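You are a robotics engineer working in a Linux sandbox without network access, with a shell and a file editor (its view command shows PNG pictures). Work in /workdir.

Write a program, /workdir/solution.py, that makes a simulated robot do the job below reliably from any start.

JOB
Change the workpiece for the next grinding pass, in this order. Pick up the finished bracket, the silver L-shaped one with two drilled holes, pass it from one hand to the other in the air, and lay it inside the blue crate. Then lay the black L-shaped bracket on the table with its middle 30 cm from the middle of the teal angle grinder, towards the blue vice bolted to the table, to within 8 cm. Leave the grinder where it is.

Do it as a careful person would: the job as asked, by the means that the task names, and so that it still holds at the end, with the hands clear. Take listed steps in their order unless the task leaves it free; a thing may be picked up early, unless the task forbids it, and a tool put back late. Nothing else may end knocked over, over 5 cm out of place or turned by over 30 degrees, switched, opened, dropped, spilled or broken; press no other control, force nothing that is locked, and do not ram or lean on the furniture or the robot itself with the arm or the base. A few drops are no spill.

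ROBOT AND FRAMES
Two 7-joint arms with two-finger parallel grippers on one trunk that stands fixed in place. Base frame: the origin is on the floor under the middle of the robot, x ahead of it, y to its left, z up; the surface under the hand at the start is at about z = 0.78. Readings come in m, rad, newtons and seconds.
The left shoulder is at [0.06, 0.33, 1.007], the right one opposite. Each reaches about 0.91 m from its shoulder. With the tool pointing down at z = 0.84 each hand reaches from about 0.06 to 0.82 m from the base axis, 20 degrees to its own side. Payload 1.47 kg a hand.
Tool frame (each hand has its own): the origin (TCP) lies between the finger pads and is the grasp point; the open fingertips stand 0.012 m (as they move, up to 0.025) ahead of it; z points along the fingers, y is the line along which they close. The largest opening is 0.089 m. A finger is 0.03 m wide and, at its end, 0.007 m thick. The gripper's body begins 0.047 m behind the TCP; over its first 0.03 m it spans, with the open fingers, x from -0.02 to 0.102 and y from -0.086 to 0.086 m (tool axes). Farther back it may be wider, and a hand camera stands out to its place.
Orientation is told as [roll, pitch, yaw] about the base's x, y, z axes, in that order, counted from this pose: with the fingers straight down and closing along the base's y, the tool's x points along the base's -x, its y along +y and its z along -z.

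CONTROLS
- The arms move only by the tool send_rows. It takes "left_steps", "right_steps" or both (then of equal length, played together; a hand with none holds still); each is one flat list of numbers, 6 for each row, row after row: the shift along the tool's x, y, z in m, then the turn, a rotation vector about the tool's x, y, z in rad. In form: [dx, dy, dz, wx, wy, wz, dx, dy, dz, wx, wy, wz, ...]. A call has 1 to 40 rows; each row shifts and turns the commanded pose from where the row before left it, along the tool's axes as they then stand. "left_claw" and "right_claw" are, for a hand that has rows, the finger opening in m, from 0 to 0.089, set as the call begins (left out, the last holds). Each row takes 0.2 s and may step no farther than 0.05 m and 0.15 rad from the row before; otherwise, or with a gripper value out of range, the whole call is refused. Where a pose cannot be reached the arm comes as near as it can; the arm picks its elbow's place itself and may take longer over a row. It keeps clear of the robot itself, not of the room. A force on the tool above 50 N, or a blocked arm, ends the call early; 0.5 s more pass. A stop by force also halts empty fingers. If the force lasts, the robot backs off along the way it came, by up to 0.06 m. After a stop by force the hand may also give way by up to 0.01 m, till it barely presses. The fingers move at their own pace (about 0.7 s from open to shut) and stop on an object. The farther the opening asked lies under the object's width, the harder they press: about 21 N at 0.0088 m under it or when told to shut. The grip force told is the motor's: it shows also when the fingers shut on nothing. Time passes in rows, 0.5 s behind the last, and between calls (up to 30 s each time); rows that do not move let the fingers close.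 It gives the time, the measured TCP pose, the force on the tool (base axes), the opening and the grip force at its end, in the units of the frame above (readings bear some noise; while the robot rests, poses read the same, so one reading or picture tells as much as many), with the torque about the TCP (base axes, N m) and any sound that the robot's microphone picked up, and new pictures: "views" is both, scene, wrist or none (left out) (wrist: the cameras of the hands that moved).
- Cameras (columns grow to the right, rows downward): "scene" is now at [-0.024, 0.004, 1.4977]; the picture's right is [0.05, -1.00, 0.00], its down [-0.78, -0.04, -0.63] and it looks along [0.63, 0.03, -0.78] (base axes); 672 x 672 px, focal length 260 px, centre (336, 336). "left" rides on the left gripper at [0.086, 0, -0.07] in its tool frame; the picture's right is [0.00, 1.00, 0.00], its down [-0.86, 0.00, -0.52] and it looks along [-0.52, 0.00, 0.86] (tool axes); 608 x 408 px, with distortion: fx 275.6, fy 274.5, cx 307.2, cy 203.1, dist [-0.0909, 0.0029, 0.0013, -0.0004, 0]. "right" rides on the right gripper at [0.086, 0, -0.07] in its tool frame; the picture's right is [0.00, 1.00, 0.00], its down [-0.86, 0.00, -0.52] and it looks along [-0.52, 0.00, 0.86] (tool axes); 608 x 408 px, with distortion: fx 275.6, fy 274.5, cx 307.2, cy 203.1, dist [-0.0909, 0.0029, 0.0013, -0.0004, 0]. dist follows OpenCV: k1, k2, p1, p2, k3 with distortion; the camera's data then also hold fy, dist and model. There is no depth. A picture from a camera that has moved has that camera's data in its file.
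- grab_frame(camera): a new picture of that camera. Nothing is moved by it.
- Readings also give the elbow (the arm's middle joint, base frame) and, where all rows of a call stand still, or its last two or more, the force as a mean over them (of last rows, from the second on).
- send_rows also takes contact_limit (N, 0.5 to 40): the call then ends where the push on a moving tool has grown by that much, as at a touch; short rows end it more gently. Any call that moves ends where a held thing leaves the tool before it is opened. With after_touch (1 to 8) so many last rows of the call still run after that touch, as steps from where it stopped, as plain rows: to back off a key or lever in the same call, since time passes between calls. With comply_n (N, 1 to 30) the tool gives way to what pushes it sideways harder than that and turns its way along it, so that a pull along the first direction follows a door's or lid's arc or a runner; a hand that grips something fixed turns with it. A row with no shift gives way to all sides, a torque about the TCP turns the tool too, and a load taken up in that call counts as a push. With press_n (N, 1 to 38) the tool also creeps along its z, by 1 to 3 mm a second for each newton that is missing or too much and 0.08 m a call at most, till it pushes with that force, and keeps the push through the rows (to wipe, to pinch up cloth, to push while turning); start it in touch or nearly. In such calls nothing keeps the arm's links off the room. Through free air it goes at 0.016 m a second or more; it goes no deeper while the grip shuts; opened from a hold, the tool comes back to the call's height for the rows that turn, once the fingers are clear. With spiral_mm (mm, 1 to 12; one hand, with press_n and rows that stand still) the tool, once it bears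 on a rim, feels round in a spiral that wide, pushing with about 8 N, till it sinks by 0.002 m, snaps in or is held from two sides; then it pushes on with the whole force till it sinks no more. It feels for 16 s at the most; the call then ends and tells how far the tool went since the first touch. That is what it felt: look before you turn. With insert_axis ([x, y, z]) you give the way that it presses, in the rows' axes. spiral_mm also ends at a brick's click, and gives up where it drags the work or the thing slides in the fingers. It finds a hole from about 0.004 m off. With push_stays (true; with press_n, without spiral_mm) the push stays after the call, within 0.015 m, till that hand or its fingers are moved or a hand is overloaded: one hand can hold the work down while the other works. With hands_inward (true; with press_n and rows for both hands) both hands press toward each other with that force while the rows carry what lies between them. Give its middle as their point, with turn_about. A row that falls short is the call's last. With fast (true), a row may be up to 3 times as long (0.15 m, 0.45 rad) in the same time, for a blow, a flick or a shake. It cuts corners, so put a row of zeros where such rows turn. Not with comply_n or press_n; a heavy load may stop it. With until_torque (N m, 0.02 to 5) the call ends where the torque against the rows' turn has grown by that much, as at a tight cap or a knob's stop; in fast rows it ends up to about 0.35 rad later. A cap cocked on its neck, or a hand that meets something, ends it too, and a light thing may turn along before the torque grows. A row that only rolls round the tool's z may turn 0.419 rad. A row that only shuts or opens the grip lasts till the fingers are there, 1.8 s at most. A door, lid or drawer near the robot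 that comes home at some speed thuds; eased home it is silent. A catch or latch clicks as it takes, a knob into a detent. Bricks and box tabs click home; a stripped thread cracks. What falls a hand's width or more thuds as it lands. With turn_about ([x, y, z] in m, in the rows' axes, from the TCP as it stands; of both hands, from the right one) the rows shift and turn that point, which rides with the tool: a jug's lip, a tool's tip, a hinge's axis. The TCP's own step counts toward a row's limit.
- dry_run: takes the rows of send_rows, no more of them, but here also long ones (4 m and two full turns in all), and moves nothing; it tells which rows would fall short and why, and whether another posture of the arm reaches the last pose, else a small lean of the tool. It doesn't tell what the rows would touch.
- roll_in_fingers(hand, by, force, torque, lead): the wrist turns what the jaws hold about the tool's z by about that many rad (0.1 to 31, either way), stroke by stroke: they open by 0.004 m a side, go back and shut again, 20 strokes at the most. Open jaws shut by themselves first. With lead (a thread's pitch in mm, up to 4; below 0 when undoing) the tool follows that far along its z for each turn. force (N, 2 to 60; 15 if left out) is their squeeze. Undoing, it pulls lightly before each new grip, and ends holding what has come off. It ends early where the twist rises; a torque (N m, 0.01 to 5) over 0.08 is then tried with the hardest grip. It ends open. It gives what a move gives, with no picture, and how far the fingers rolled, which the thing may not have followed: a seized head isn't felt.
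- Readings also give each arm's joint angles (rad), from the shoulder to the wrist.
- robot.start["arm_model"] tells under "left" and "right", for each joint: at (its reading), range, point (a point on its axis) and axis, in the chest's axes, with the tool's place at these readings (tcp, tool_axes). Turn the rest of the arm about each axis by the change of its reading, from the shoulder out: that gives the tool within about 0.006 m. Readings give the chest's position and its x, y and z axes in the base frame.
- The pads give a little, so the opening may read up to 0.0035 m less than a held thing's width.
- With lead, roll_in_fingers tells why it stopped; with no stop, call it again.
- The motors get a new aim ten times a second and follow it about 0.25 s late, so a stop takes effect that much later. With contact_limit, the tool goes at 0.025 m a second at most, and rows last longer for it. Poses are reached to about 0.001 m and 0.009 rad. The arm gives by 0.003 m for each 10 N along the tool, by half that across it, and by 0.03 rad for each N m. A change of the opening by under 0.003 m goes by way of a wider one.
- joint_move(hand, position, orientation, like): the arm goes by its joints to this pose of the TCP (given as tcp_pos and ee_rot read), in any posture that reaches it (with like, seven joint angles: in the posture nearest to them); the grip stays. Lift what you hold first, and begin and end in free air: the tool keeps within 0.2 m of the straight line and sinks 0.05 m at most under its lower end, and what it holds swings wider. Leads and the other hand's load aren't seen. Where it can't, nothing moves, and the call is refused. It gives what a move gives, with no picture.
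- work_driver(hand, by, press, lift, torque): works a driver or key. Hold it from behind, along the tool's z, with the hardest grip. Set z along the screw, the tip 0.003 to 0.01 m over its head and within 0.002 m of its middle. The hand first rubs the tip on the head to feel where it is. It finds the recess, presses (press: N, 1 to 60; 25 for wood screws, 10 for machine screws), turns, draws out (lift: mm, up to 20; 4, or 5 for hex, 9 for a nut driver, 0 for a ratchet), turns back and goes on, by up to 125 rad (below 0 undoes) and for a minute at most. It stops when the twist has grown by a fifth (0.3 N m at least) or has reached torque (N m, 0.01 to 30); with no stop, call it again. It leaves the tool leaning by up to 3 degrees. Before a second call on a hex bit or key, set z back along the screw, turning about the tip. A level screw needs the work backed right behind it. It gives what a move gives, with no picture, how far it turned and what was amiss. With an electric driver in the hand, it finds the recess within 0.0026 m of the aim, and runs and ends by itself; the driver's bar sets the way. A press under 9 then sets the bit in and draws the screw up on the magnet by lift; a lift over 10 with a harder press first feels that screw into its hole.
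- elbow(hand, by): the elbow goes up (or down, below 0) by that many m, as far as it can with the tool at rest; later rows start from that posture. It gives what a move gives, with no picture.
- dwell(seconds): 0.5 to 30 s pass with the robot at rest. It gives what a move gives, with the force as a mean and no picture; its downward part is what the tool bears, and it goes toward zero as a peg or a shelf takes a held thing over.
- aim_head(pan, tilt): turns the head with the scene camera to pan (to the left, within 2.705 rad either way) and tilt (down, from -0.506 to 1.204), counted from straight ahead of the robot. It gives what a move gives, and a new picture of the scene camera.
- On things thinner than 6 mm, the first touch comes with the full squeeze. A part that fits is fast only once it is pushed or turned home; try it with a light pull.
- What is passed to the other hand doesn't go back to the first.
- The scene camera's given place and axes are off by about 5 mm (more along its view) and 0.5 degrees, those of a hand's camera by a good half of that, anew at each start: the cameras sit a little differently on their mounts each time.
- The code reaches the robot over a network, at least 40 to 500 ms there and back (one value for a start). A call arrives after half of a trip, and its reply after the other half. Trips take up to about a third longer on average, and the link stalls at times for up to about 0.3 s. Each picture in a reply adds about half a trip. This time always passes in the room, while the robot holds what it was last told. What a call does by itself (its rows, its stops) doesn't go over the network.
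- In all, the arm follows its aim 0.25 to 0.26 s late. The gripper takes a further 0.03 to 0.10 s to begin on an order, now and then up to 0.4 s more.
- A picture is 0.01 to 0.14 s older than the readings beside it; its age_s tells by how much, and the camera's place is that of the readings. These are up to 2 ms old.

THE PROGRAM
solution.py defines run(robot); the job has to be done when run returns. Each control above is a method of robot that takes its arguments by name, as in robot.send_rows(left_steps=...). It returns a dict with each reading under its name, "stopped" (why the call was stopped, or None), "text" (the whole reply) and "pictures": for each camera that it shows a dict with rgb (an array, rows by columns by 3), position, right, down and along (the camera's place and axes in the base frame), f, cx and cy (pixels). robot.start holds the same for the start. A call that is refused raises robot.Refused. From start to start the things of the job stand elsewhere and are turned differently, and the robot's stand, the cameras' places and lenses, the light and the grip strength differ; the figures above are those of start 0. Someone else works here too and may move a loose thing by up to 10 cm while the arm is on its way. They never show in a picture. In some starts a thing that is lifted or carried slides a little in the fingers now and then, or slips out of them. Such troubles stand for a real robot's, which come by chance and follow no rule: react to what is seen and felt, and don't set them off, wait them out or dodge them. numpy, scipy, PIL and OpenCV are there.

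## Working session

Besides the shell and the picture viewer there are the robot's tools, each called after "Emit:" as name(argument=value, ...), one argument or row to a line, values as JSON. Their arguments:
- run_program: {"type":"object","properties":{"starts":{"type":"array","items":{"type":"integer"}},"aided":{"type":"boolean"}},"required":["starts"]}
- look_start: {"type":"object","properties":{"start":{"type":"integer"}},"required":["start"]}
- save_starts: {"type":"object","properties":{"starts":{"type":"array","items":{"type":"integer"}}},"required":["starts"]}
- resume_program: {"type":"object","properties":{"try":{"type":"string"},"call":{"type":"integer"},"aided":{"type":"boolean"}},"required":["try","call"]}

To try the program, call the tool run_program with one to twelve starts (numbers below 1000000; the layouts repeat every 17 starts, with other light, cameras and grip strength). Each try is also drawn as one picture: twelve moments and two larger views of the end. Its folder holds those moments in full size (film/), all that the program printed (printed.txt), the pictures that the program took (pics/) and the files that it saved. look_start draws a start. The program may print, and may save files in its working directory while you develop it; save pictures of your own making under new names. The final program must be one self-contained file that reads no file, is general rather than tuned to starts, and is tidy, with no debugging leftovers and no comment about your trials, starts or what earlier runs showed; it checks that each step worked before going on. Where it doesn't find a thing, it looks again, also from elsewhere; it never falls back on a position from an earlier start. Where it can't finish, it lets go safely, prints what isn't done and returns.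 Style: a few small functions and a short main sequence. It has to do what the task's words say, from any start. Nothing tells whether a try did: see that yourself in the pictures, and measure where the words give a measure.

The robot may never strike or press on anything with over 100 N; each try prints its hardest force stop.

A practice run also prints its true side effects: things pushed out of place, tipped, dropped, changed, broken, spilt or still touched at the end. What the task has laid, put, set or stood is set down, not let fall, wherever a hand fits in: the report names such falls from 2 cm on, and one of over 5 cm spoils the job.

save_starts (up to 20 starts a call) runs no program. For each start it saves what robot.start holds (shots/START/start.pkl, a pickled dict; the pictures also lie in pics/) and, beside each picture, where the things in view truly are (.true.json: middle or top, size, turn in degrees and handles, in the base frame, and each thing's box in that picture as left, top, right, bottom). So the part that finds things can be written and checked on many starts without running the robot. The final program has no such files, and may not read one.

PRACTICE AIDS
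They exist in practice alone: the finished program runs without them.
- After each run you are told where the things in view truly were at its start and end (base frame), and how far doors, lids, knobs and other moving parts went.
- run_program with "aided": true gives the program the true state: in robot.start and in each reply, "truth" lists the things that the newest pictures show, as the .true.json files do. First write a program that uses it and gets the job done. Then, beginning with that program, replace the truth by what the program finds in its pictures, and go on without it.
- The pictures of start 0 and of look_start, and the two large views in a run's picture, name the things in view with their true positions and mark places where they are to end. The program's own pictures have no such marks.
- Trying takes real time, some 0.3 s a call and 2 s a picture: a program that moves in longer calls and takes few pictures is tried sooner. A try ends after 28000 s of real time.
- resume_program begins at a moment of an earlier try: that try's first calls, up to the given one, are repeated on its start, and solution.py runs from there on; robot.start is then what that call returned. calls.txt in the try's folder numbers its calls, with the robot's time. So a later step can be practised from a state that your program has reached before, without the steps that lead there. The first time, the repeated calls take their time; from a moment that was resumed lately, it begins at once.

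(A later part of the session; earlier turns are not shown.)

```bash
cd /workdir/runs/005_start0; cat trace.txt | tr -s ' ' | cut -c1-190 | sed -n '4,25p;29,38p'; cat > /workdir/my/sheet.py <<'E'
import sys,pickle,cv2,numpy as np,glob
def load(n):
    L=pickle.load(open(glob.glob(f'/workdir/data/{int(n):03d}_*.pkl')[0],'rb'))
    for e in L: e['picture']['rgb']=cv2.imdecode(e['picture']['rgb'],1)
    return L
def tile(ims,cols,w=400,h=268):
    ims=[cv2.resize(i,(w,h),interpolation=cv2.INTER_AREA) for i in ims]
    while len(ims)%cols: ims.append(np.zeros_like(ims[0]))
    return np.vstack([np.hstack(ims[k:k+cols]) for k in range(0,len(ims),cols)])
if __name__=='__main__':
    L=load(sys.argv[1])
    if len(sys.argv)==2: print(' '.join(f"{i}:{e['tag']}/{e['camera'][0]}" for i,e in enumerate(L)))
    else:
        ims=[]
        for i in sys.argv[2:]:
            e=L[int(i)]; im=e['picture']['rgb'][:,:,::-1].copy()
            if e['camera']=='scene': im=im[150:490,80:588].copy()
            cv2.putText(im,f"{i} {e['tag']} {e['camera']}",(5,20),0,0.7,(0,0,255),2); ims.append(im)
        cv2.imwrite('/workdir/my/v.png',tile(ims,3))
E
python3 /workdir/my/sheet.py 5; python3 /workdir/my/sheet.py 5 0 1 2 5 9 11 12 13 18 20 22 23
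```

```text
 14.4 view_silver joint r n0 p[0.438 0.192 1.027] hd7 w0.0886 g0 fz0.3 j[ 1. 0.7 -0. 0.9 0. 1.6 0.8] 
 15.3 view_silver send_ r n2 p[0.437 0.192 0.979] hd7 w0.0886 g0 fz0.4 j[ 1. 0.6 -0. 1.1 0. 1.4 0.8] 
 17.7 low_silver send_ r n7 p[0.439 0.192 0.854] hd7 w0.0548 g0 fz0.7 j[ 1. 0.7 -0. 1.4 0. 1.1 0.8] 
 20.2 low_silver send_ r n5 p[0.44 0.19 0.808] hd7 w0.0548 g0 fz-0.1 j[ 1. 0.8 -0. 1.4 0. 1. 0.8] 
 21.4 low_silver send_ r n1 p[0.44 0.191 0.808] hd7 w0.0252 g21 fz0.4 j[ 1. 0.8 -0. 1.4 0. 1. 0.8] in hand [-65. 85. 15.] tilt 1 
 22.8 lift send_ r n4 p[0.439 0.19 0.867] hd7 w0.0250 g21 fz-6.5 j[ 1. 0.7 -0. 1.4 0. 1.1 0.8] in hand [-65. 85. 15.] tilt 2 
 27.8 lift send_ r n21 p[0.503 0.103 1.041] hd0 w0.0250 g21 fz-5.3 j[ 0.3 0.3 0.2 2. 1.8 1.2 -0.8] in hand [-65. 84. 15.] tilt 90 
 31.9 pass send_ l n13 p[0.463 0.254 1.039] hd-0 w0.0890 g0 fz-0.2 j[-0.3 0.2 -0.2 2.2 1.2 1.9 -0.9] 
 33.8 pass send_ l n4 p[0.464 0.174 1.04 ] hd-0 w0.0549 g0 fz0.9 j[-0.2 0.1 -0.1 2.3 1.4 1.8 -0.8] 
 36.4 pass send_ l n5 p[0.463 0.123 1.04 ] hd0 w0.0549 g0 fz0.3 j[-0.1 0. -0. 2.4 1.5 1.6 -0.8] 
 37.6 pass send_ l n1 p[0.463 0.123 1.04 ] hd0 w0.0248 g20 fz1.6 j[-0.1 0. -0. 2.4 1.5 1.6 -0.8] in hand [-26. -84. 5.] tilt 90 
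 38.9 pass send_ r n1 p[0.502 0.104 1.042] hd0 w0.0552 g0 fz0.4 j[ 0.3 0.3 0.2 2. 1.9 1.2 -0.8] 
 40.3 pass send_ r n4 p[0.502 0.04 1.04 ] hd0 w0.0552 g0 fz-0.4 j[ 0.2 0.2 0.1 2.2 1.8 1.3 -0.8] 
 43.0 pass send_ r n7 p[ 0.499 -0.2 1.068] hd-0 w0.0552 g0 fz0.1 j[ 0. -0.1 -0.1 2. 0.8 1.4 -0.3] 
 47.2 passed send_ l n13 p[0.464 0.125 1.001] hd-0 w0.0248 g21 fz0.6 j[ 0. -0.1 0.4 2. 0. 1.2 0.4] in hand [-26. -85. 6.] tilt 179 
 54.5 tocrate send_ l n12 p[0.488 0.476 0.99 ] hd70 w0.0248 g21 fz-0.2 j[-0.4 -0.1 0.1 2.1 0. 1.1 0.9] in hand [-24. -84. 8.] tilt 174 
 62.7 tocrate send_ l n19 p[0.487 0.474 0.819] hd70 w0.0248 g21 fz0.1 j[-0.4 0.2 0. 2.3 -0. 0.7 0.9] in hand [-25. -84. 11.] tilt 180 stopped in row 19 (left hand): touch {'stopped in row 19
 64.5 tocrate send_ l n1 p[0.487 0.476 0.818] hd70 w0.0415 g0 fz1.5 j[-0.4 0.2 0. 2.3 -0. 0.7 0.9] 
 66.7 tocrate send_ l n8 p[0.488 0.476 1.007] hd70 w0.0415 g0 fz-0.5 j[-0.4 -0.1 0. 2. -0. 1.2 0.9] 
 67.9 incrate send_ l n1 p[0.488 0.476 1.006] hd70 w0.0883 g0 fz-0.4 j[-0.4 -0.1 0. 2. -0. 1.2 0.9] 
 68.9 after_silver send_ l n2 p[0.49 0.476 1.049] hd70 w0.0883 g0 fz-0.6 j[-0.4 -0.1 0. 1.9 -0. 1.3 0.9] 
 71.2 after_silver joint l n0 p[0.1 0.76 1.14] hd63 w0.0883 g0 fz0.3 j[-1.5 -0.1 -0. 1.7 0. 1.6 -0.4] 
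 81.9 view_black send_ r n2 p[ 0.716 -0.067 0.972] hd-13 w0.0888 g0 fz1.1 j[ 0.3 0.6 0.2 1.4 -0.5 0.9 0.9] 
 84.2 low_black send_ r n7 p[ 0.76 -0.079 0.86 ] hd-13 w0.0548 g0 fz-0.2 j[ 0.3 0.8 0.1 1.3 -0.5 0.7 1. ] 
 86.8 low_black send_ r n5 p[ 0.763 -0.078 0.81 ] hd-13 w0.0548 g0 fz-0.1 j[ 0.3 0.9 0.1 1.2 -0.6 0.7 1. ] 
 88.0 low_black send_ r n1 p[ 0.763 -0.078 0.81 ] hd-13 w0.0247 g21 fz1.2 j[ 0.3 0.9 0.1 1.3 -0.6 0.7 1. ] in hand [ -46. -104. -3.] tilt 1 
 90.6 carry_black send_ r n9 p[ 0.716 -0.068 0.969] hd-13 w0.0247 g21 fz-5.2 j[ 0.3 0.6 0.2 1.4 -0.5 0.9 0.9] in hand [ -46. -104. -2.] tilt 1 
 92.1 carry_black send_ r n5 p[0.619 0.015 0.97 ] hd17 w0.0252 g21 fz-7.0 j[ 0.2 0.4 0.4 1.7 -0.4 0.7 0.6] in hand [ -47. -104. 1.] tilt 2 
 99.4 carry_black send_ r n17 p[0.616 0.018 0.813] hd17 w0.0252 g21 fz2.4 j[ 0.4 0.6 0.2 1.8 -0.6 0.3 0.8] in hand [ -47. -104. 1.] tilt 1 
 101.8 carry_black send_ r n1 p[0.615 0.017 0.813] hd17 w0.0418 g0 fz-0.1 j[ 0.4 0.6 0.2 1.8 -0.6 0.3 0.8] 
 104.7 carry_black send_ r n8 p[0.618 0.017 1.006] hd17 w0.0418 g0 fz0.0 j[ 0.3 0.3 0.4 1.7 -0.4 0.8 0.5] 
 106.0 end send_ r n1 p[0.618 0.017 1.029] hd17 w0.0888 g0 fz-0.5 j[ 0.3 0.3 0.4 1.6 -0.4 0.8 0.5] 
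0:survey/s 1:crate/l 2:view_silver/r 3:view_silver/s 4:low_silver/r 5:lift/r 6:lift/s 7:lift/r 8:lift/s 9:pass/l 10:pass/r 11:pass/s 12:pass/l 13:pass/s 14:pass/l 15:passed/r 16:passed/l 17:passed/s 18:passed/l 19:passed/s 20:tocrate/l 21:tocrate/s 22:tocrate/l 23:incrate/l 24:after_silver/s 25:view_black/r 26:view_black/s 27:low_black/r 28:carry_black/r 29:carry_black/s 30:carry_black/r 31:end/r 32:end/s
```

View /workdir/my/v.png

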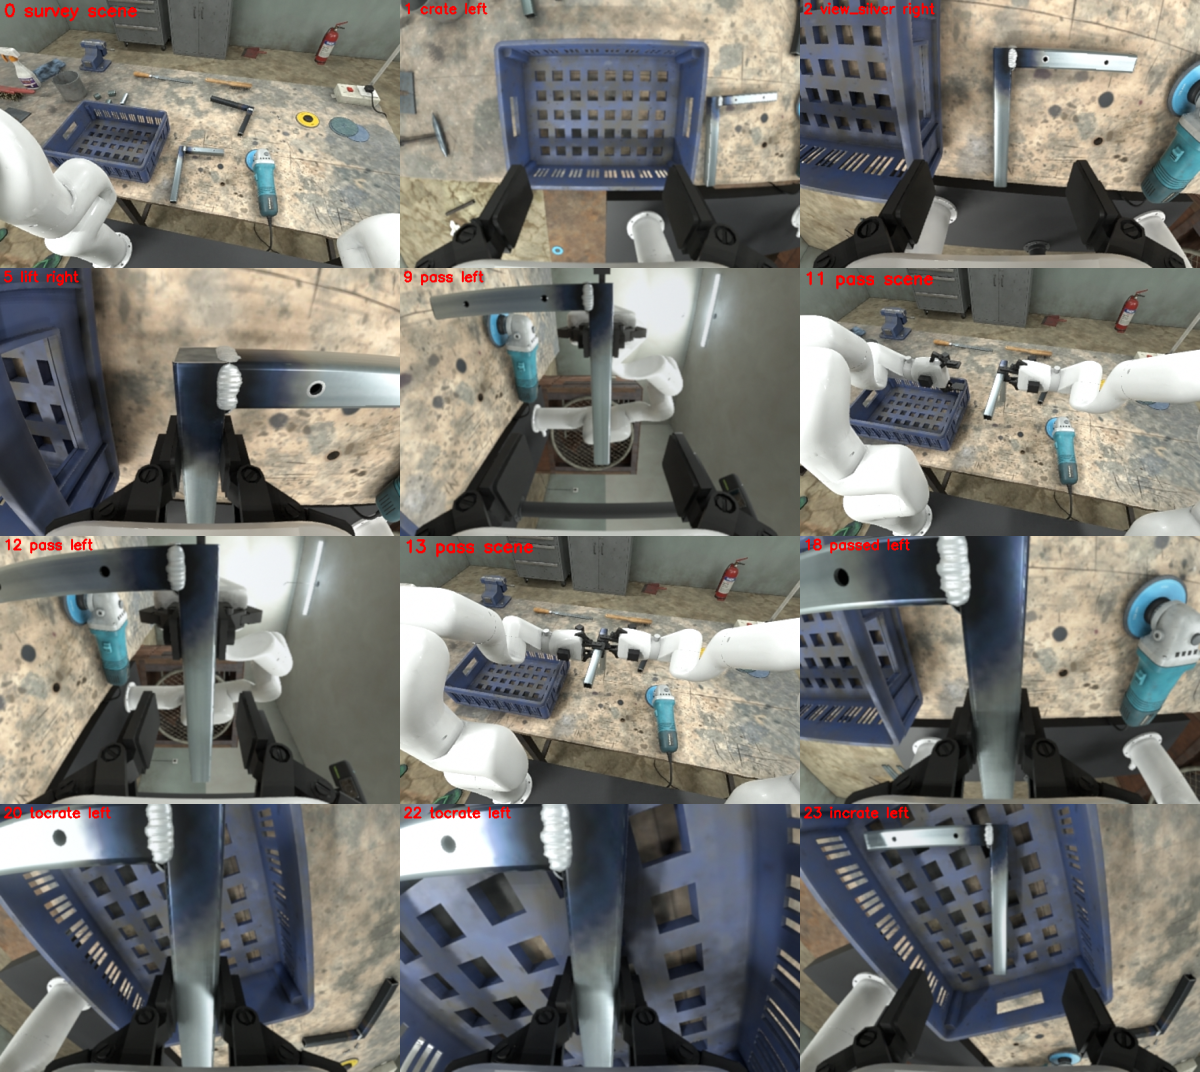

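```bash
cd /workdir/my; python3 -c "
from sheet import *
for i,e in enumerate(load(5)):
    s=e['state']
    if e['camera']!='scene' and 4<i<25: print(i,e['tag'],s['left_wrist_force'],s['left_ft_torque'],s['right_wrist_force'],s['right_ft_torque'],e['truth']['finished parts crate']['centre'],e['truth']['drilled steel bracket']['foot_top_z'])
"; sed -n 28,36p ../runs/005_start0/calls.txt | cut -c1-200
```

```text
5 lift [0.7, 0.5, -0.7] [0.0, 0.03, 0.02] [0.7, -0.2, -6.5] [0.2, -0.04, 0.0] [0.451, 0.48, 0.842] [0.832, 0.87]
7 lift [-0.5, -0.6, -0.4] [0.0, -0.01, -0.01] [-0.4, -0.2, -5.3] [-0.03, -0.13, 0.0] [0.451, 0.48, 0.842] [0.859, 1.054]
9 pass [-0.3, -0.1, -0.2] [-0.01, -0.02, 0.0] [-0.2, -1.2, -5.4] [-0.1, -0.11, 0.0] [0.451, 0.48, 0.842] [0.859, 1.054]
10 pass [-0.3, -0.1, -0.2] [-0.01, -0.02, 0.0] [-0.2, -1.2, -5.4] [-0.1, -0.11, 0.0] [0.451, 0.48, 0.842] [0.859, 1.054]
12 pass [0.6, 0.0, 0.9] [-0.03, -0.02, 0.01] [-0.3, 0.1, -5.4] [-0.08, -0.1, 0.0] [0.451, 0.48, 0.842] [0.859, 1.054]
14 pass [0.6, -0.2, 1.6] [-0.03, 0.02, 0.04] [-0.8, 0.0, -6.1] [-0.12, -0.2, -0.06] [0.451, 0.48, 0.842] [0.859, 1.053]
15 passed [0.2, 0.6, 0.1] [0.02, 0.15, 0.03] [0.0, 0.5, 0.1] [0.03, -0.04, 0.0] [0.451, 0.48, 0.842] [0.857, 1.053]
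16 passed [0.2, 0.6, 0.1] [0.02, 0.15, 0.03] [0.0, 0.5, 0.1] [0.03, -0.04, 0.0] [0.451, 0.48, 0.842] [0.857, 1.053]
18 passed [0.2, 0.1, 0.6] [-0.21, 0.13, 0.06] [-0.1, -0.4, 0.1] [-0.01, -0.01, 0.05] [0.451, 0.48, 0.842] [0.976, 1.013]
20 tocrate [0.1, -0.2, -0.2] [-0.18, -0.17, -0.01] [0.3, 0.2, 0.4] [0.0, -0.02, -0.01] [0.451, 0.48, 0.842] [0.953, 1.01]
22 tocrate [-1.3, 0.2, 0.1] [-0.14, 0.04, -0.01] [-1.2, -0.1, -0.5] [0.01, -0.05, 0.01] [0.455, 0.481, 0.842] [0.794, 0.825]
23 incrate [0.0, 0.1, -0.4] [0.03, 0.0, 0.01] [-0.2, -0.1, -0.2] [0.01, -0.01, 0.0] [0.455, 0.481, 0.842] [0.793, 0.823]
28 37.6 s grab_frame
29 37.7 s grab_frame
30 38.9 s send_rows
31 40.3 s send_rows
32 43.0 s send_rows
33 43.0 s grab_frame
34 43.1 s grab_frame
35 43.2 s grab_frame
36 47.2 s send_rows
```

Emit:
run_program(
  starts=[1,2,3,4,5,6,7,8,9,10,11,12],
  aided=true,
)

```text
start 1: the program ran to its end; ended at 116 s after 72 calls; force stops 0; side effects: none; picture: runs/006_start1/film.png
truly, at the start (base frame, m): drilled steel bracket middle [0.335, 0.0, 0.793], turned -83.0 degrees; finished parts crate middle [0.401, 0.38, 0.842], turned -90.0 degrees; black steel bracket middle [0.702, 0.005, 0.793], turned 120.0 degrees; work table top [0.6, -0.05, 0.78], turned -90.0 degrees; spindle lock button middle [0.427, -0.245, 0.87], slid to -0.0 (shut 0.0, open 0.004); grinder switch middle [0.34, -0.215, 0.832], slid to -0.0 (shut 0.0, open 0.01); angle grinder middle [0.325, -0.251, 0.824], turned 9.0 degrees; coarse grinding disc middle [0.444, -0.233, 0.797], turned 9.0 degrees
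truly, at the end (base frame, m): drilled steel bracket middle [0.351, 0.383, 0.808], turned 160.0 degrees; finished parts crate middle [0.401, 0.38, 0.842], turned -90.0 degrees; black steel bracket middle [0.497, 0.006, 0.793], turned 160.0 degrees; work table top [0.6, -0.05, 0.78], turned -90.0 degrees
truly, parts that move: spindle lock button slides from 0 (shut) to 4 (open) mm: -0 at the start, -0 to -0 on the way, -0 at the end; grinder switch slides from 0 (shut) to 10 (open) mm: -0 at the start, -0 to -0 on the way, -0 at the end
left over 0.0015264337522473345
plan 2.2752249240875244

start 2: the program ran to its end; ended at 134 s after 72 calls; force stops 0; side effects: none; picture: runs/006_start2/film.png
truly, at the start (base frame, m): drilled steel bracket middle [0.335, 0.05, 0.793], turned -83.0 degrees; finished parts crate middle [0.401, 0.43, 0.842], turned -90.0 degrees; black steel bracket middle [0.739, 0.117, 0.793], turned -28.0 degrees; work table top [0.6, 0.0, 0.78], turned -90.0 degrees; spindle lock button middle [0.426, -0.195, 0.87], slid to -0.0 (shut 0.0, open 0.004); grinder switch middle [0.339, -0.166, 0.832], slid to -0.0 (shut 0.0, open 0.01); angle grinder middle [0.323, -0.202, 0.824], turned 9.0 degrees; coarse grinding disc middle [0.443, -0.183, 0.797], turned 9.0 degrees
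truly, at the end (base frame, m): drilled steel bracket middle [0.348, 0.43, 0.808], turned 160.0 degrees; finished parts crate middle [0.401, 0.43, 0.842], turned -90.0 degrees; black steel bracket middle [0.498, 0.056, 0.793], turned -108.0 degrees; work table top [0.6, 0.0, 0.78], turned -90.0 degrees
truly, parts that move: spindle lock button slides from 0 (shut) to 4 (open) mm: -0 at the start, -0 to -0 on the way, -0 at the end; grinder switch slides from 0 (shut) to 10 (open) mm: -0 at the start, -0 to -0 on the way, -0 at the end
left over 0.0017291616465791022
plan 3.303370237350464

start 3: the program ran to its end; ended at 114 s after 72 calls; force stops 0; side effects: none; picture: runs/006_start3/film.png
truly, at the start (base frame, m): drilled steel bracket middle [0.3, 0.039, 0.793], turned 80.0 degrees; finished parts crate middle [0.401, 0.43, 0.842], turned -90.0 degrees; black steel bracket middle [0.729, 0.179, 0.793], turned -10.0 degrees; work table top [0.6, 0.0, 0.78], turned -90.0 degrees; spindle lock button middle [0.426, -0.195, 0.87], slid to -0.0 (shut 0.0, open 0.004); coarse grinding disc middle [0.443, -0.183, 0.797], turned 9.0 degrees; grinder switch middle [0.339, -0.166, 0.832], slid to -0.0 (shut 0.0, open 0.01); angle grinder middle [0.323, -0.202, 0.824], turned 9.0 degrees; small bolt middle [0.736, -0.277, 0.784], turned -70.0 degrees; small bolt middle [0.769, -0.249, 0.784], turned -10.0 degrees
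truly, at the end (base frame, m): drilled steel bracket middle [0.451, 0.43, 0.807], turned -50.0 degrees; finished parts crate middle [0.401, 0.43, 0.842], turned -90.0 degrees; black steel bracket middle [0.496, 0.056, 0.793], turned -110.0 degrees; work table top [0.6, 0.0, 0.78], turned -90.0 degrees
truly, parts that move: spindle lock button slides from 0 (shut) to 4 (open) mm: -0 at the start, -0 to -0 on the way, -0 at the end; grinder switch slides from 0 (shut) to 10 (open) mm: -0 at the start, -0 to -0 on the way, -0 at the end
left over 0.0009949874371065494
plan 3.1540114879608154

start 4: the program ran to its end; ended at 111 s after 72 calls; force stops 0; side effects: none; picture: runs/006_start4/film.png
truly, at the start (base frame, m): drilled steel bracket middle [0.335, 0.05, 0.793], turned -83.0 degrees; finished parts crate middle [0.401, 0.43, 0.842], turned -90.0 degrees; black steel bracket middle [0.78, -0.011, 0.793], turned -90.0 degrees; work table top [0.6, 0.0, 0.78], turned -90.0 degrees; spindle lock button middle [0.426, -0.195, 0.87], slid to -0.0 (shut 0.0, open 0.004); grinder switch middle [0.339, -0.166, 0.832], slid to -0.0 (shut 0.0, open 0.01); angle grinder middle [0.323, -0.202, 0.824], turned 9.0 degrees; tube offcut middle [0.655, 0.6, 0.792], turned 10.0 degrees; coarse grinding disc middle [0.443, -0.183, 0.797], turned 9.0 degrees; spigot tube middle [0.71, 0.535, 0.79], turned 7.0 degrees; tube offcut middle [0.74, 0.62, 0.792], turned -70.0 degrees; tube offcut middle [0.7, 0.685, 0.792], turned -30.0 degrees
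truly, at the end (base frame, m): drilled steel bracket middle [0.348, 0.433, 0.808], turned 160.0 degrees; finished parts crate middle [0.401, 0.43, 0.842], turned -90.0 degrees; black steel bracket middle [0.496, 0.053, 0.793], turned -170.0 degrees; work table top [0.6, 0.0, 0.78], turned -90.0 degrees
truly, parts that move: spindle lock button slides from 0 (shut) to 4 (open) mm: -0 at the start, -0 to -0 on the way, -0 at the end; grinder switch slides from 0 (shut) to 10 (open) mm: -0 at the start, -0 to -0 on the way, -0 at the end
left over 0.0032802438933713356
plan 2.795173168182373

start 5: the program ran to its end; ended at 115 s after 72 calls; force stops 0; side effects: none; picture: runs/006_start5/film.png
truly, at the start (base frame, m): drilled steel bracket middle [0.335, 0.05, 0.793], turned -83.0 degrees; finished parts crate middle [0.401, 0.43, 0.842], turned -90.0 degrees; black steel bracket middle [0.719, 0.243, 0.793], turned 64.0 degrees; work table top [0.6, 0.0, 0.78], turned -90.0 degrees; spindle lock button middle [0.426, -0.195, 0.87], slid to -0.0 (shut 0.0, open 0.004); grinder switch middle [0.339, -0.166, 0.832], slid to -0.0 (shut 0.0, open 0.01); tube offcut middle [0.655, 0.6, 0.792], turned 10.0 degrees; angle grinder middle [0.323, -0.202, 0.824], turned 9.0 degrees; spigot tube middle [0.71, 0.535, 0.79], turned 7.0 degrees; coarse grinding disc middle [0.443, -0.183, 0.797], turned 9.0 degrees
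truly, at the end (base frame, m): drilled steel bracket middle [0.349, 0.431, 0.808], turned 161.0 degrees; finished parts crate middle [0.401, 0.43, 0.842], turned -90.0 degrees; black steel bracket middle [0.496, 0.053, 0.793], turned 74.0 degrees; work table top [0.6, 0.0, 0.78], turned -90.0 degrees
truly, parts that move: spindle lock button slides from 0 (shut) to 4 (open) mm: -0 at the start, -0 to -0 on the way, -0 at the end; grinder switch slides from 0 (shut) to 10 (open) mm: -0 at the start, -0 to -0 on the way, -0 at the end
left over 0.0006164414002968365
plan 2.2984988689422607

start 6: the program ran to its end; ended at 129 s after 72 calls; force stops 0; side effects: none; picture: runs/006_start6/film.png
truly, at the start (base frame, m): drilled steel bracket middle [0.291, 0.092, 0.793], turned 80.0 degrees; finished parts crate middle [0.401, 0.43, 0.842], turned -90.0 degrees; black steel bracket middle [0.762, 0.076, 0.793], turned -16.0 degrees; work table top [0.6, 0.0, 0.78], turned -90.0 degrees; spindle lock button middle [0.426, -0.195, 0.87], slid to -0.0 (shut 0.0, open 0.004); grinder switch middle [0.339, -0.166, 0.832], slid to -0.0 (shut 0.0, open 0.01); angle grinder middle [0.323, -0.202, 0.824], turned 9.0 degrees; coarse grinding disc middle [0.443, -0.183, 0.797], turned 9.0 degrees
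truly, at the end (base frame, m): drilled steel bracket middle [0.448, 0.43, 0.807], turned -50.0 degrees; finished parts crate middle [0.401, 0.43, 0.842], turned -90.0 degrees; black steel bracket middle [0.497, 0.054, 0.793], turned -6.0 degrees; work table top [0.6, 0.0, 0.78], turned -90.0 degrees
truly, parts that move: spindle lock button slides from 0 (shut) to 4 (open) mm: -0 at the start, -0 to -0 on the way, -0 at the end; grinder switch slides from 0 (shut) to 10 (open) mm: -0 at the start, -0 to -0 on the way, -0 at the end
left over 0.0010246950765959554
plan 2.874661445617676

start 7: the program ran to its end; ended at 115 s after 72 calls; force stops 0; side effects: none; picture: runs/006_start7/film.png
truly, at the start (base frame, m): drilled steel bracket middle [0.335, 0.05, 0.793], turned -83.0 degrees; finished parts crate middle [0.401, 0.43, 0.842], turned -90.0 degrees; black steel bracket middle [0.673, 0.044, 0.793], turned -177.0 degrees; work table top [0.6, 0.0, 0.78], turned -90.0 degrees; spindle lock button middle [0.426, -0.195, 0.87], slid to -0.0 (shut 0.0, open 0.004); grinder switch middle [0.339, -0.166, 0.832], slid to -0.0 (shut 0.0, open 0.01); angle grinder middle [0.323, -0.202, 0.824], turned 9.0 degrees; coarse grinding disc middle [0.443, -0.183, 0.797], turned 9.0 degrees
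truly, at the end (base frame, m): drilled steel bracket middle [0.349, 0.433, 0.808], turned 160.0 degrees; finished parts crate middle [0.401, 0.43, 0.842], turned -90.0 degrees; black steel bracket middle [0.495, 0.051, 0.793], turned -167.0 degrees; work table top [0.6, 0.0, 0.78], turned -90.0 degrees
truly, parts that move: spindle lock button slides from 0 (shut) to 4 (open) mm: -0 at the start, -0 to -0 on the way, -0 at the end; grinder switch slides from 0 (shut) to 10 (open) mm: -0 at the start, -0 to -0 on the way, -0 at the end
left over 0.001044030650891158
plan 2.9035887718200684

start 8: the program ran to its end; ended at 142 s after 72 calls; force stops 0; side effects: none; picture: runs/006_start8/film.png
truly, at the start (base frame, m): drilled steel bracket middle [0.335, 0.1, 0.793], turned -83.0 degrees; finished parts crate middle [0.401, 0.48, 0.842], turned -90.0 degrees; black steel bracket middle [0.772, 0.29, 0.793], turned 175.0 degrees; work table top [0.6, 0.05, 0.78], turned -90.0 degrees; spindle lock button middle [0.426, -0.145, 0.87], slid to -0.0 (shut 0.0, open 0.004); grinder switch middle [0.339, -0.116, 0.832], slid to -0.0 (shut 0.0, open 0.01); angle grinder middle [0.323, -0.152, 0.824], turned 9.0 degrees; coarse grinding disc middle [0.443, -0.133, 0.797], turned 9.0 degrees
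truly, at the end (base frame, m): drilled steel bracket middle [0.35, 0.482, 0.808], turned 160.0 degrees; finished parts crate middle [0.401, 0.48, 0.842], turned -90.0 degrees; black steel bracket middle [0.496, 0.103, 0.793], turned -165.0 degrees; work table top [0.6, 0.05, 0.78], turned -90.0 degrees
truly, parts that move: spindle lock button slides from 0 (shut) to 4 (open) mm: -0 at the start, -0 to -0 on the way, -0 at the end; grinder switch slides from 0 (shut) to 10 (open) mm: -0 at the start, -0 to -0 on the way, -0 at the end
left over 0.0017888543819999326
plan 3.453080892562866

start 9: the program ran to its end; ended at 144 s after 72 calls; force stops 0; side effects: none; picture: runs/006_start9/film.png
truly, at the start (base frame, m): drilled steel bracket middle [0.335, 0.0, 0.793], turned -83.0 degrees; finished parts crate middle [0.401, 0.38, 0.842], turned -90.0 degrees; black steel bracket middle [0.77, 0.086, 0.793], turned -81.0 degrees; work table top [0.6, -0.05, 0.78], turned -90.0 degrees; spindle lock button middle [0.427, -0.245, 0.87], slid to -0.0 (shut 0.0, open 0.004); grinder switch middle [0.34, -0.215, 0.832], slid to -0.0 (shut 0.0, open 0.01); tube offcut middle [0.655, 0.55, 0.792], turned 10.0 degrees; angle grinder middle [0.324, -0.251, 0.824], turned 9.0 degrees; coarse grinding disc middle [0.444, -0.233, 0.797], turned 9.0 degrees; spigot tube middle [0.71, 0.485, 0.79], turned 7.0 degrees; tube offcut middle [0.74, 0.57, 0.792], turned -70.0 degrees; tube offcut middle [0.7, 0.635, 0.792], turned -30.0 degrees
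truly, at the end (base frame, m): drilled steel bracket middle [0.35, 0.383, 0.808], turned 160.0 degrees; finished parts crate middle [0.401, 0.38, 0.842], turned -90.0 degrees; black steel bracket middle [0.497, 0.008, 0.793], turned -171.0 degrees; work table top [0.6, -0.05, 0.78], turned -90.0 degrees
truly, parts that move: spindle lock button slides from 0 (shut) to 4 (open) mm: -0 at the start, -0 to -0 on the way, -0 at the end; grinder switch slides from 0 (shut) to 10 (open) mm: -0 at the start, -0 to -0 on the way, -0 at the end
left over 0.00128062484748655
plan 2.4811062812805176

start 10: the program ran to its end; ended at 116 s after 72 calls; force stops 0; side effects: none; picture: runs/006_start10/film.png
truly, at the start (base frame, m): drilled steel bracket middle [0.289, -0.001, 0.793], turned 83.0 degrees; finished parts crate middle [0.401, 0.38, 0.842], turned -90.0 degrees; black steel bracket middle [0.761, 0.21, 0.793], turned 115.0 degrees; work table top [0.6, -0.05, 0.78], turned -90.0 degrees; spindle lock button middle [0.427, -0.245, 0.87], slid to -0.0 (shut 0.0, open 0.004); grinder switch middle [0.34, -0.215, 0.832], slid to -0.0 (shut 0.0, open 0.01); coarse grinding disc middle [0.444, -0.233, 0.797], turned 9.0 degrees; angle grinder middle [0.324, -0.251, 0.824], turned 9.0 degrees
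truly, at the end (base frame, m): drilled steel bracket middle [0.448, 0.381, 0.807], turned -50.0 degrees; finished parts crate middle [0.401, 0.38, 0.842], turned -90.0 degrees; black steel bracket middle [0.498, 0.003, 0.793], turned 75.0 degrees; work table top [0.6, -0.05, 0.78], turned -90.0 degrees
truly, parts that move: spindle lock button slides from 0 (shut) to 4 (open) mm: -0 at the start, -0 to -0 on the way, -0 at the end; grinder switch slides from 0 (shut) to 10 (open) mm: -0 at the start, -0 to -0 on the way, -0 at the end
left over 0.0008124038404636244
plan 2.6616222858428955

start 11: the program ran to its end; ended at 108 s after 72 calls; force stops 0; side effects: none; picture: runs/006_start11/film.png
truly, at the start (base frame, m): drilled steel bracket middle [0.335, 0.05, 0.793], turned -83.0 degrees; finished parts crate middle [0.401, 0.43, 0.842], turned -90.0 degrees; black steel bracket middle [0.777, -0.024, 0.793], turned 96.0 degrees; work table top [0.6, 0.0, 0.78], turned -90.0 degrees; spindle lock button middle [0.426, -0.195, 0.87], slid to -0.0 (shut 0.0, open 0.004); grinder switch middle [0.339, -0.166, 0.832], slid to -0.0 (shut 0.0, open 0.01); angle grinder middle [0.323, -0.202, 0.824], turned 9.0 degrees; coarse grinding disc middle [0.443, -0.183, 0.797], turned 9.0 degrees
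truly, at the end (base frame, m): drilled steel bracket middle [0.349, 0.428, 0.808], turned 160.0 degrees; finished parts crate middle [0.401, 0.43, 0.842], turned -90.0 degrees; black steel bracket middle [0.499, 0.057, 0.793], turned 76.0 degrees; work table top [0.6, 0.0, 0.78], turned -90.0 degrees
truly, parts that move: spindle lock button slides from 0 (shut) to 4 (open) mm: -0 at the start, -0 to -0 on the way, -0 at the end; grinder switch slides from 0 (shut) to 10 (open) mm: -0 at the start, -0 to -0 on the way, -0 at the end
left over 0.0018165902124584897
plan 2.793736457824707

start 12: the program ran to its end; ended at 114 s after 72 calls; force stops 0; side effects: none; picture: runs/006_start12/film.png
truly, at the start (base frame, m): drilled steel bracket middle [0.335, 0.05, 0.793], turned -83.0 degrees; finished parts crate middle [0.401, 0.43, 0.842], turned -90.0 degrees; black steel bracket middle [0.762, 0.058, 0.793], turned 13.0 degrees; work table top [0.6, 0.0, 0.78], turned -90.0 degrees; spindle lock button middle [0.426, -0.195, 0.87], slid to -0.0 (shut 0.0, open 0.004); grinder switch middle [0.339, -0.166, 0.832], slid to -0.0 (shut 0.0, open 0.01); angle grinder middle [0.323, -0.202, 0.824], turned 9.0 degrees; coarse grinding disc middle [0.443, -0.183, 0.797], turned 9.0 degrees; tube offcut middle [0.655, 0.6, 0.792], turned 10.0 degrees; spigot tube middle [0.71, 0.535, 0.79], turned 7.0 degrees
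truly, at the end (base frame, m): drilled steel bracket middle [0.348, 0.434, 0.808], turned 150.0 degrees; finished parts crate middle [0.401, 0.43, 0.842], turned -90.0 degrees; black steel bracket middle [0.497, 0.054, 0.793], turned 13.0 degrees; work table top [0.6, 0.0, 0.78], turned -90.0 degrees
truly, parts that move: spindle lock button slides from 0 (shut) to 4 (open) mm: -0 at the start, -0 to -0 on the way, -0 at the end; grinder switch slides from 0 (shut) to 10 (open) mm: -0 at the start, -0 to -0 on the way, -0 at the end
left over 0.0012041594578793228
plan 3.09828519821167
```

```bash
cd /workdir; df -h . | tail -1; for i in 1 2 3 4 5 6 7 8 9 10 11 12; do python3 - $i <<'E'
import sys,re
out=[];last=None;g=set()
for l in open(f'runs/006_start{sys.argv[1]}/trace.txt'):
    m=re.search(r'in hand \[(.*?)\] tilt (\d+)',l)
    if m:
        w=l.split(); v=[int(float(x)) for x in m[1].split()]; g.add(int(re.search(r' g(\d+)',l)[1]))
        out.append(f"{w[3]}:{v[0]},{v[2]}/{m[2]}"+('!' if 'stopped' in l else ''))
print(sys.argv[1],min(g),' '.join(out))
E
done; tr -s ' ' < runs/006_start9/trace.txt | cut -d' ' -f2-6 | tr '\n' ';' | cut -c1-1200
```

```text
/dev/vda        252G  1.9G   80G   3% /
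1 25 r:-64,14/1 r:-63,14/1 r:-63,14/90 l:-27,10/90 l:-27,11/178 l:-27,21/175 l:-28,22/180! r:44,24/1 r:44,24/1 r:44,25/0 r:44,25/1
2 28 r:-64,14/1 r:-64,15/1 r:-65,15/90 l:-30,11/90 l:-30,10/179 l:-27,8/177 l:-28,9/178! l:-46,14/1 l:-46,19/2 l:-46,20/2 l:-47,19/1!
3 27 r:65,16/0 r:65,16/1 r:64,25/90 l:28,2/90 l:28,2/178 l:27,2/178 l:28,2/178! l:-46,15/1 l:-46,15/1 l:-46,15/1 l:-46,15/1
4 27 r:-62,15/1 r:-62,15/1 r:-62,24/90 l:-23,-3/90 l:-22,-3/177 l:-22,-3/177 l:-22,-3/177! l:-33,-3/1 l:-33,-3/1 l:-33,-3/1 l:-33,-2/1
5 27 r:-63,13/1 r:-63,13/1 r:-64,13/90 l:-25,10/90 l:-26,11/179 l:-26,11/179 l:-26,11/180! l:45,14/1 l:46,13/1 l:46,13/0 l:45,14/1
6 28 r:64,14/0 r:64,15/1 r:64,15/90 l:25,7/90 l:25,8/179 l:25,8/179 l:25,8/179! l:43,14/1 l:44,14/1 l:44,17/1 l:44,17/1!
7 27 r:-65,14/1 r:-64,15/1 r:-64,14/90 l:-27,8/90 l:-27,10/179 l:-27,9/179 l:-27,9/179! r:-46,3/1 r:-47,4/1 r:-47,4/0 r:-47,3/1
8 27 r:-64,12/1 r:-64,12/1 r:-63,12/90 l:-25,12/90 l:-25,12/179 l:-25,12/179 l:-25,11/180! l:-45,0/1 l:-46,0/1 l:-46,-1/1 l:-46,0/1
9 28 r:-63,13/1 r:-63,13/1 r:-63,13/89 l:-26,9/90 l:-26,9/179 l:-26,9/179 l:-25,9/180! l:-44,-1/1 l:-47,2/1 l:-47,2/2 l:-47,2/1!
10 28 r:64,16/0 r:64,16/1 r:64,17/90 l:26,10/90 l:26,9/179 l:27,9/179 l:26,10/179! l:36,37/1 l:37,37/1 l:36,37/1 l:37,37/0
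11 26 r:-62,14/1 r:-62,23/3 r:-62,32/90 l:-26,-7/91 l:-26,-6/174 l:-24,-2/173 l:-25,-2/173! r:41,32/1 r:41,32/1 r:41,32/1 r:41,31/1
12 27 r:-64,13/1 r:-64,14/1 r:-64,13/90 l:-27,8/90 l:-27,8/179 l:-27,8/180 l:-27,8/179! l:45,23/1 l:45,23/1 l:44,26/1 l:44,26/1!
3.8 survey joint r n0;8.7 survey joint l n0;13.2 crate joint l n0;17.7 view_silver joint r n0;19.0 view_silver send_ r n2;22.8 low_silver send_ r n7;26.5 low_silver send_ r n6;28.1 low_silver send_ r n1;30.0 lift send_ r n4;36.7 lift send_ r n21;41.6 pass send_ l n13;45.4 pass send_ l n4;49.1 pass send_ l n6;50.6 pass send_ l n1;53.5 pass send_ r n1;55.2 pass send_ r n4;57.5 pass send_ r n7;64.0 passed send_ l n13;72.1 tocrate send_ l n12;81.9 tocrate send_ l n19;84.6 tocrate send_ l n1;87.2 tocrate send_ l n8;88.7 incrate send_ l n1;90.9 after_silver send_ l n2;94.5 after_silver joint l n0;96.1 after_silver send_ r n1;100.0 after_silver joint r n0;104.1 view_black joint l n0;106.2 view_black send_ l n2;109.8 low_black send_ l n7;113.4 low_black send_ l n5;114.9 low_black send_ l n1;118.5 carry_black send_ l n9;122.3 carry_black send_ l n13;131.4 carry_black send_ l n17;134.3 carry_black send_ l n1;136.9 carry_black send_ l n8;138.5 end send_ l n1;142.9 end joint l n0;
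```

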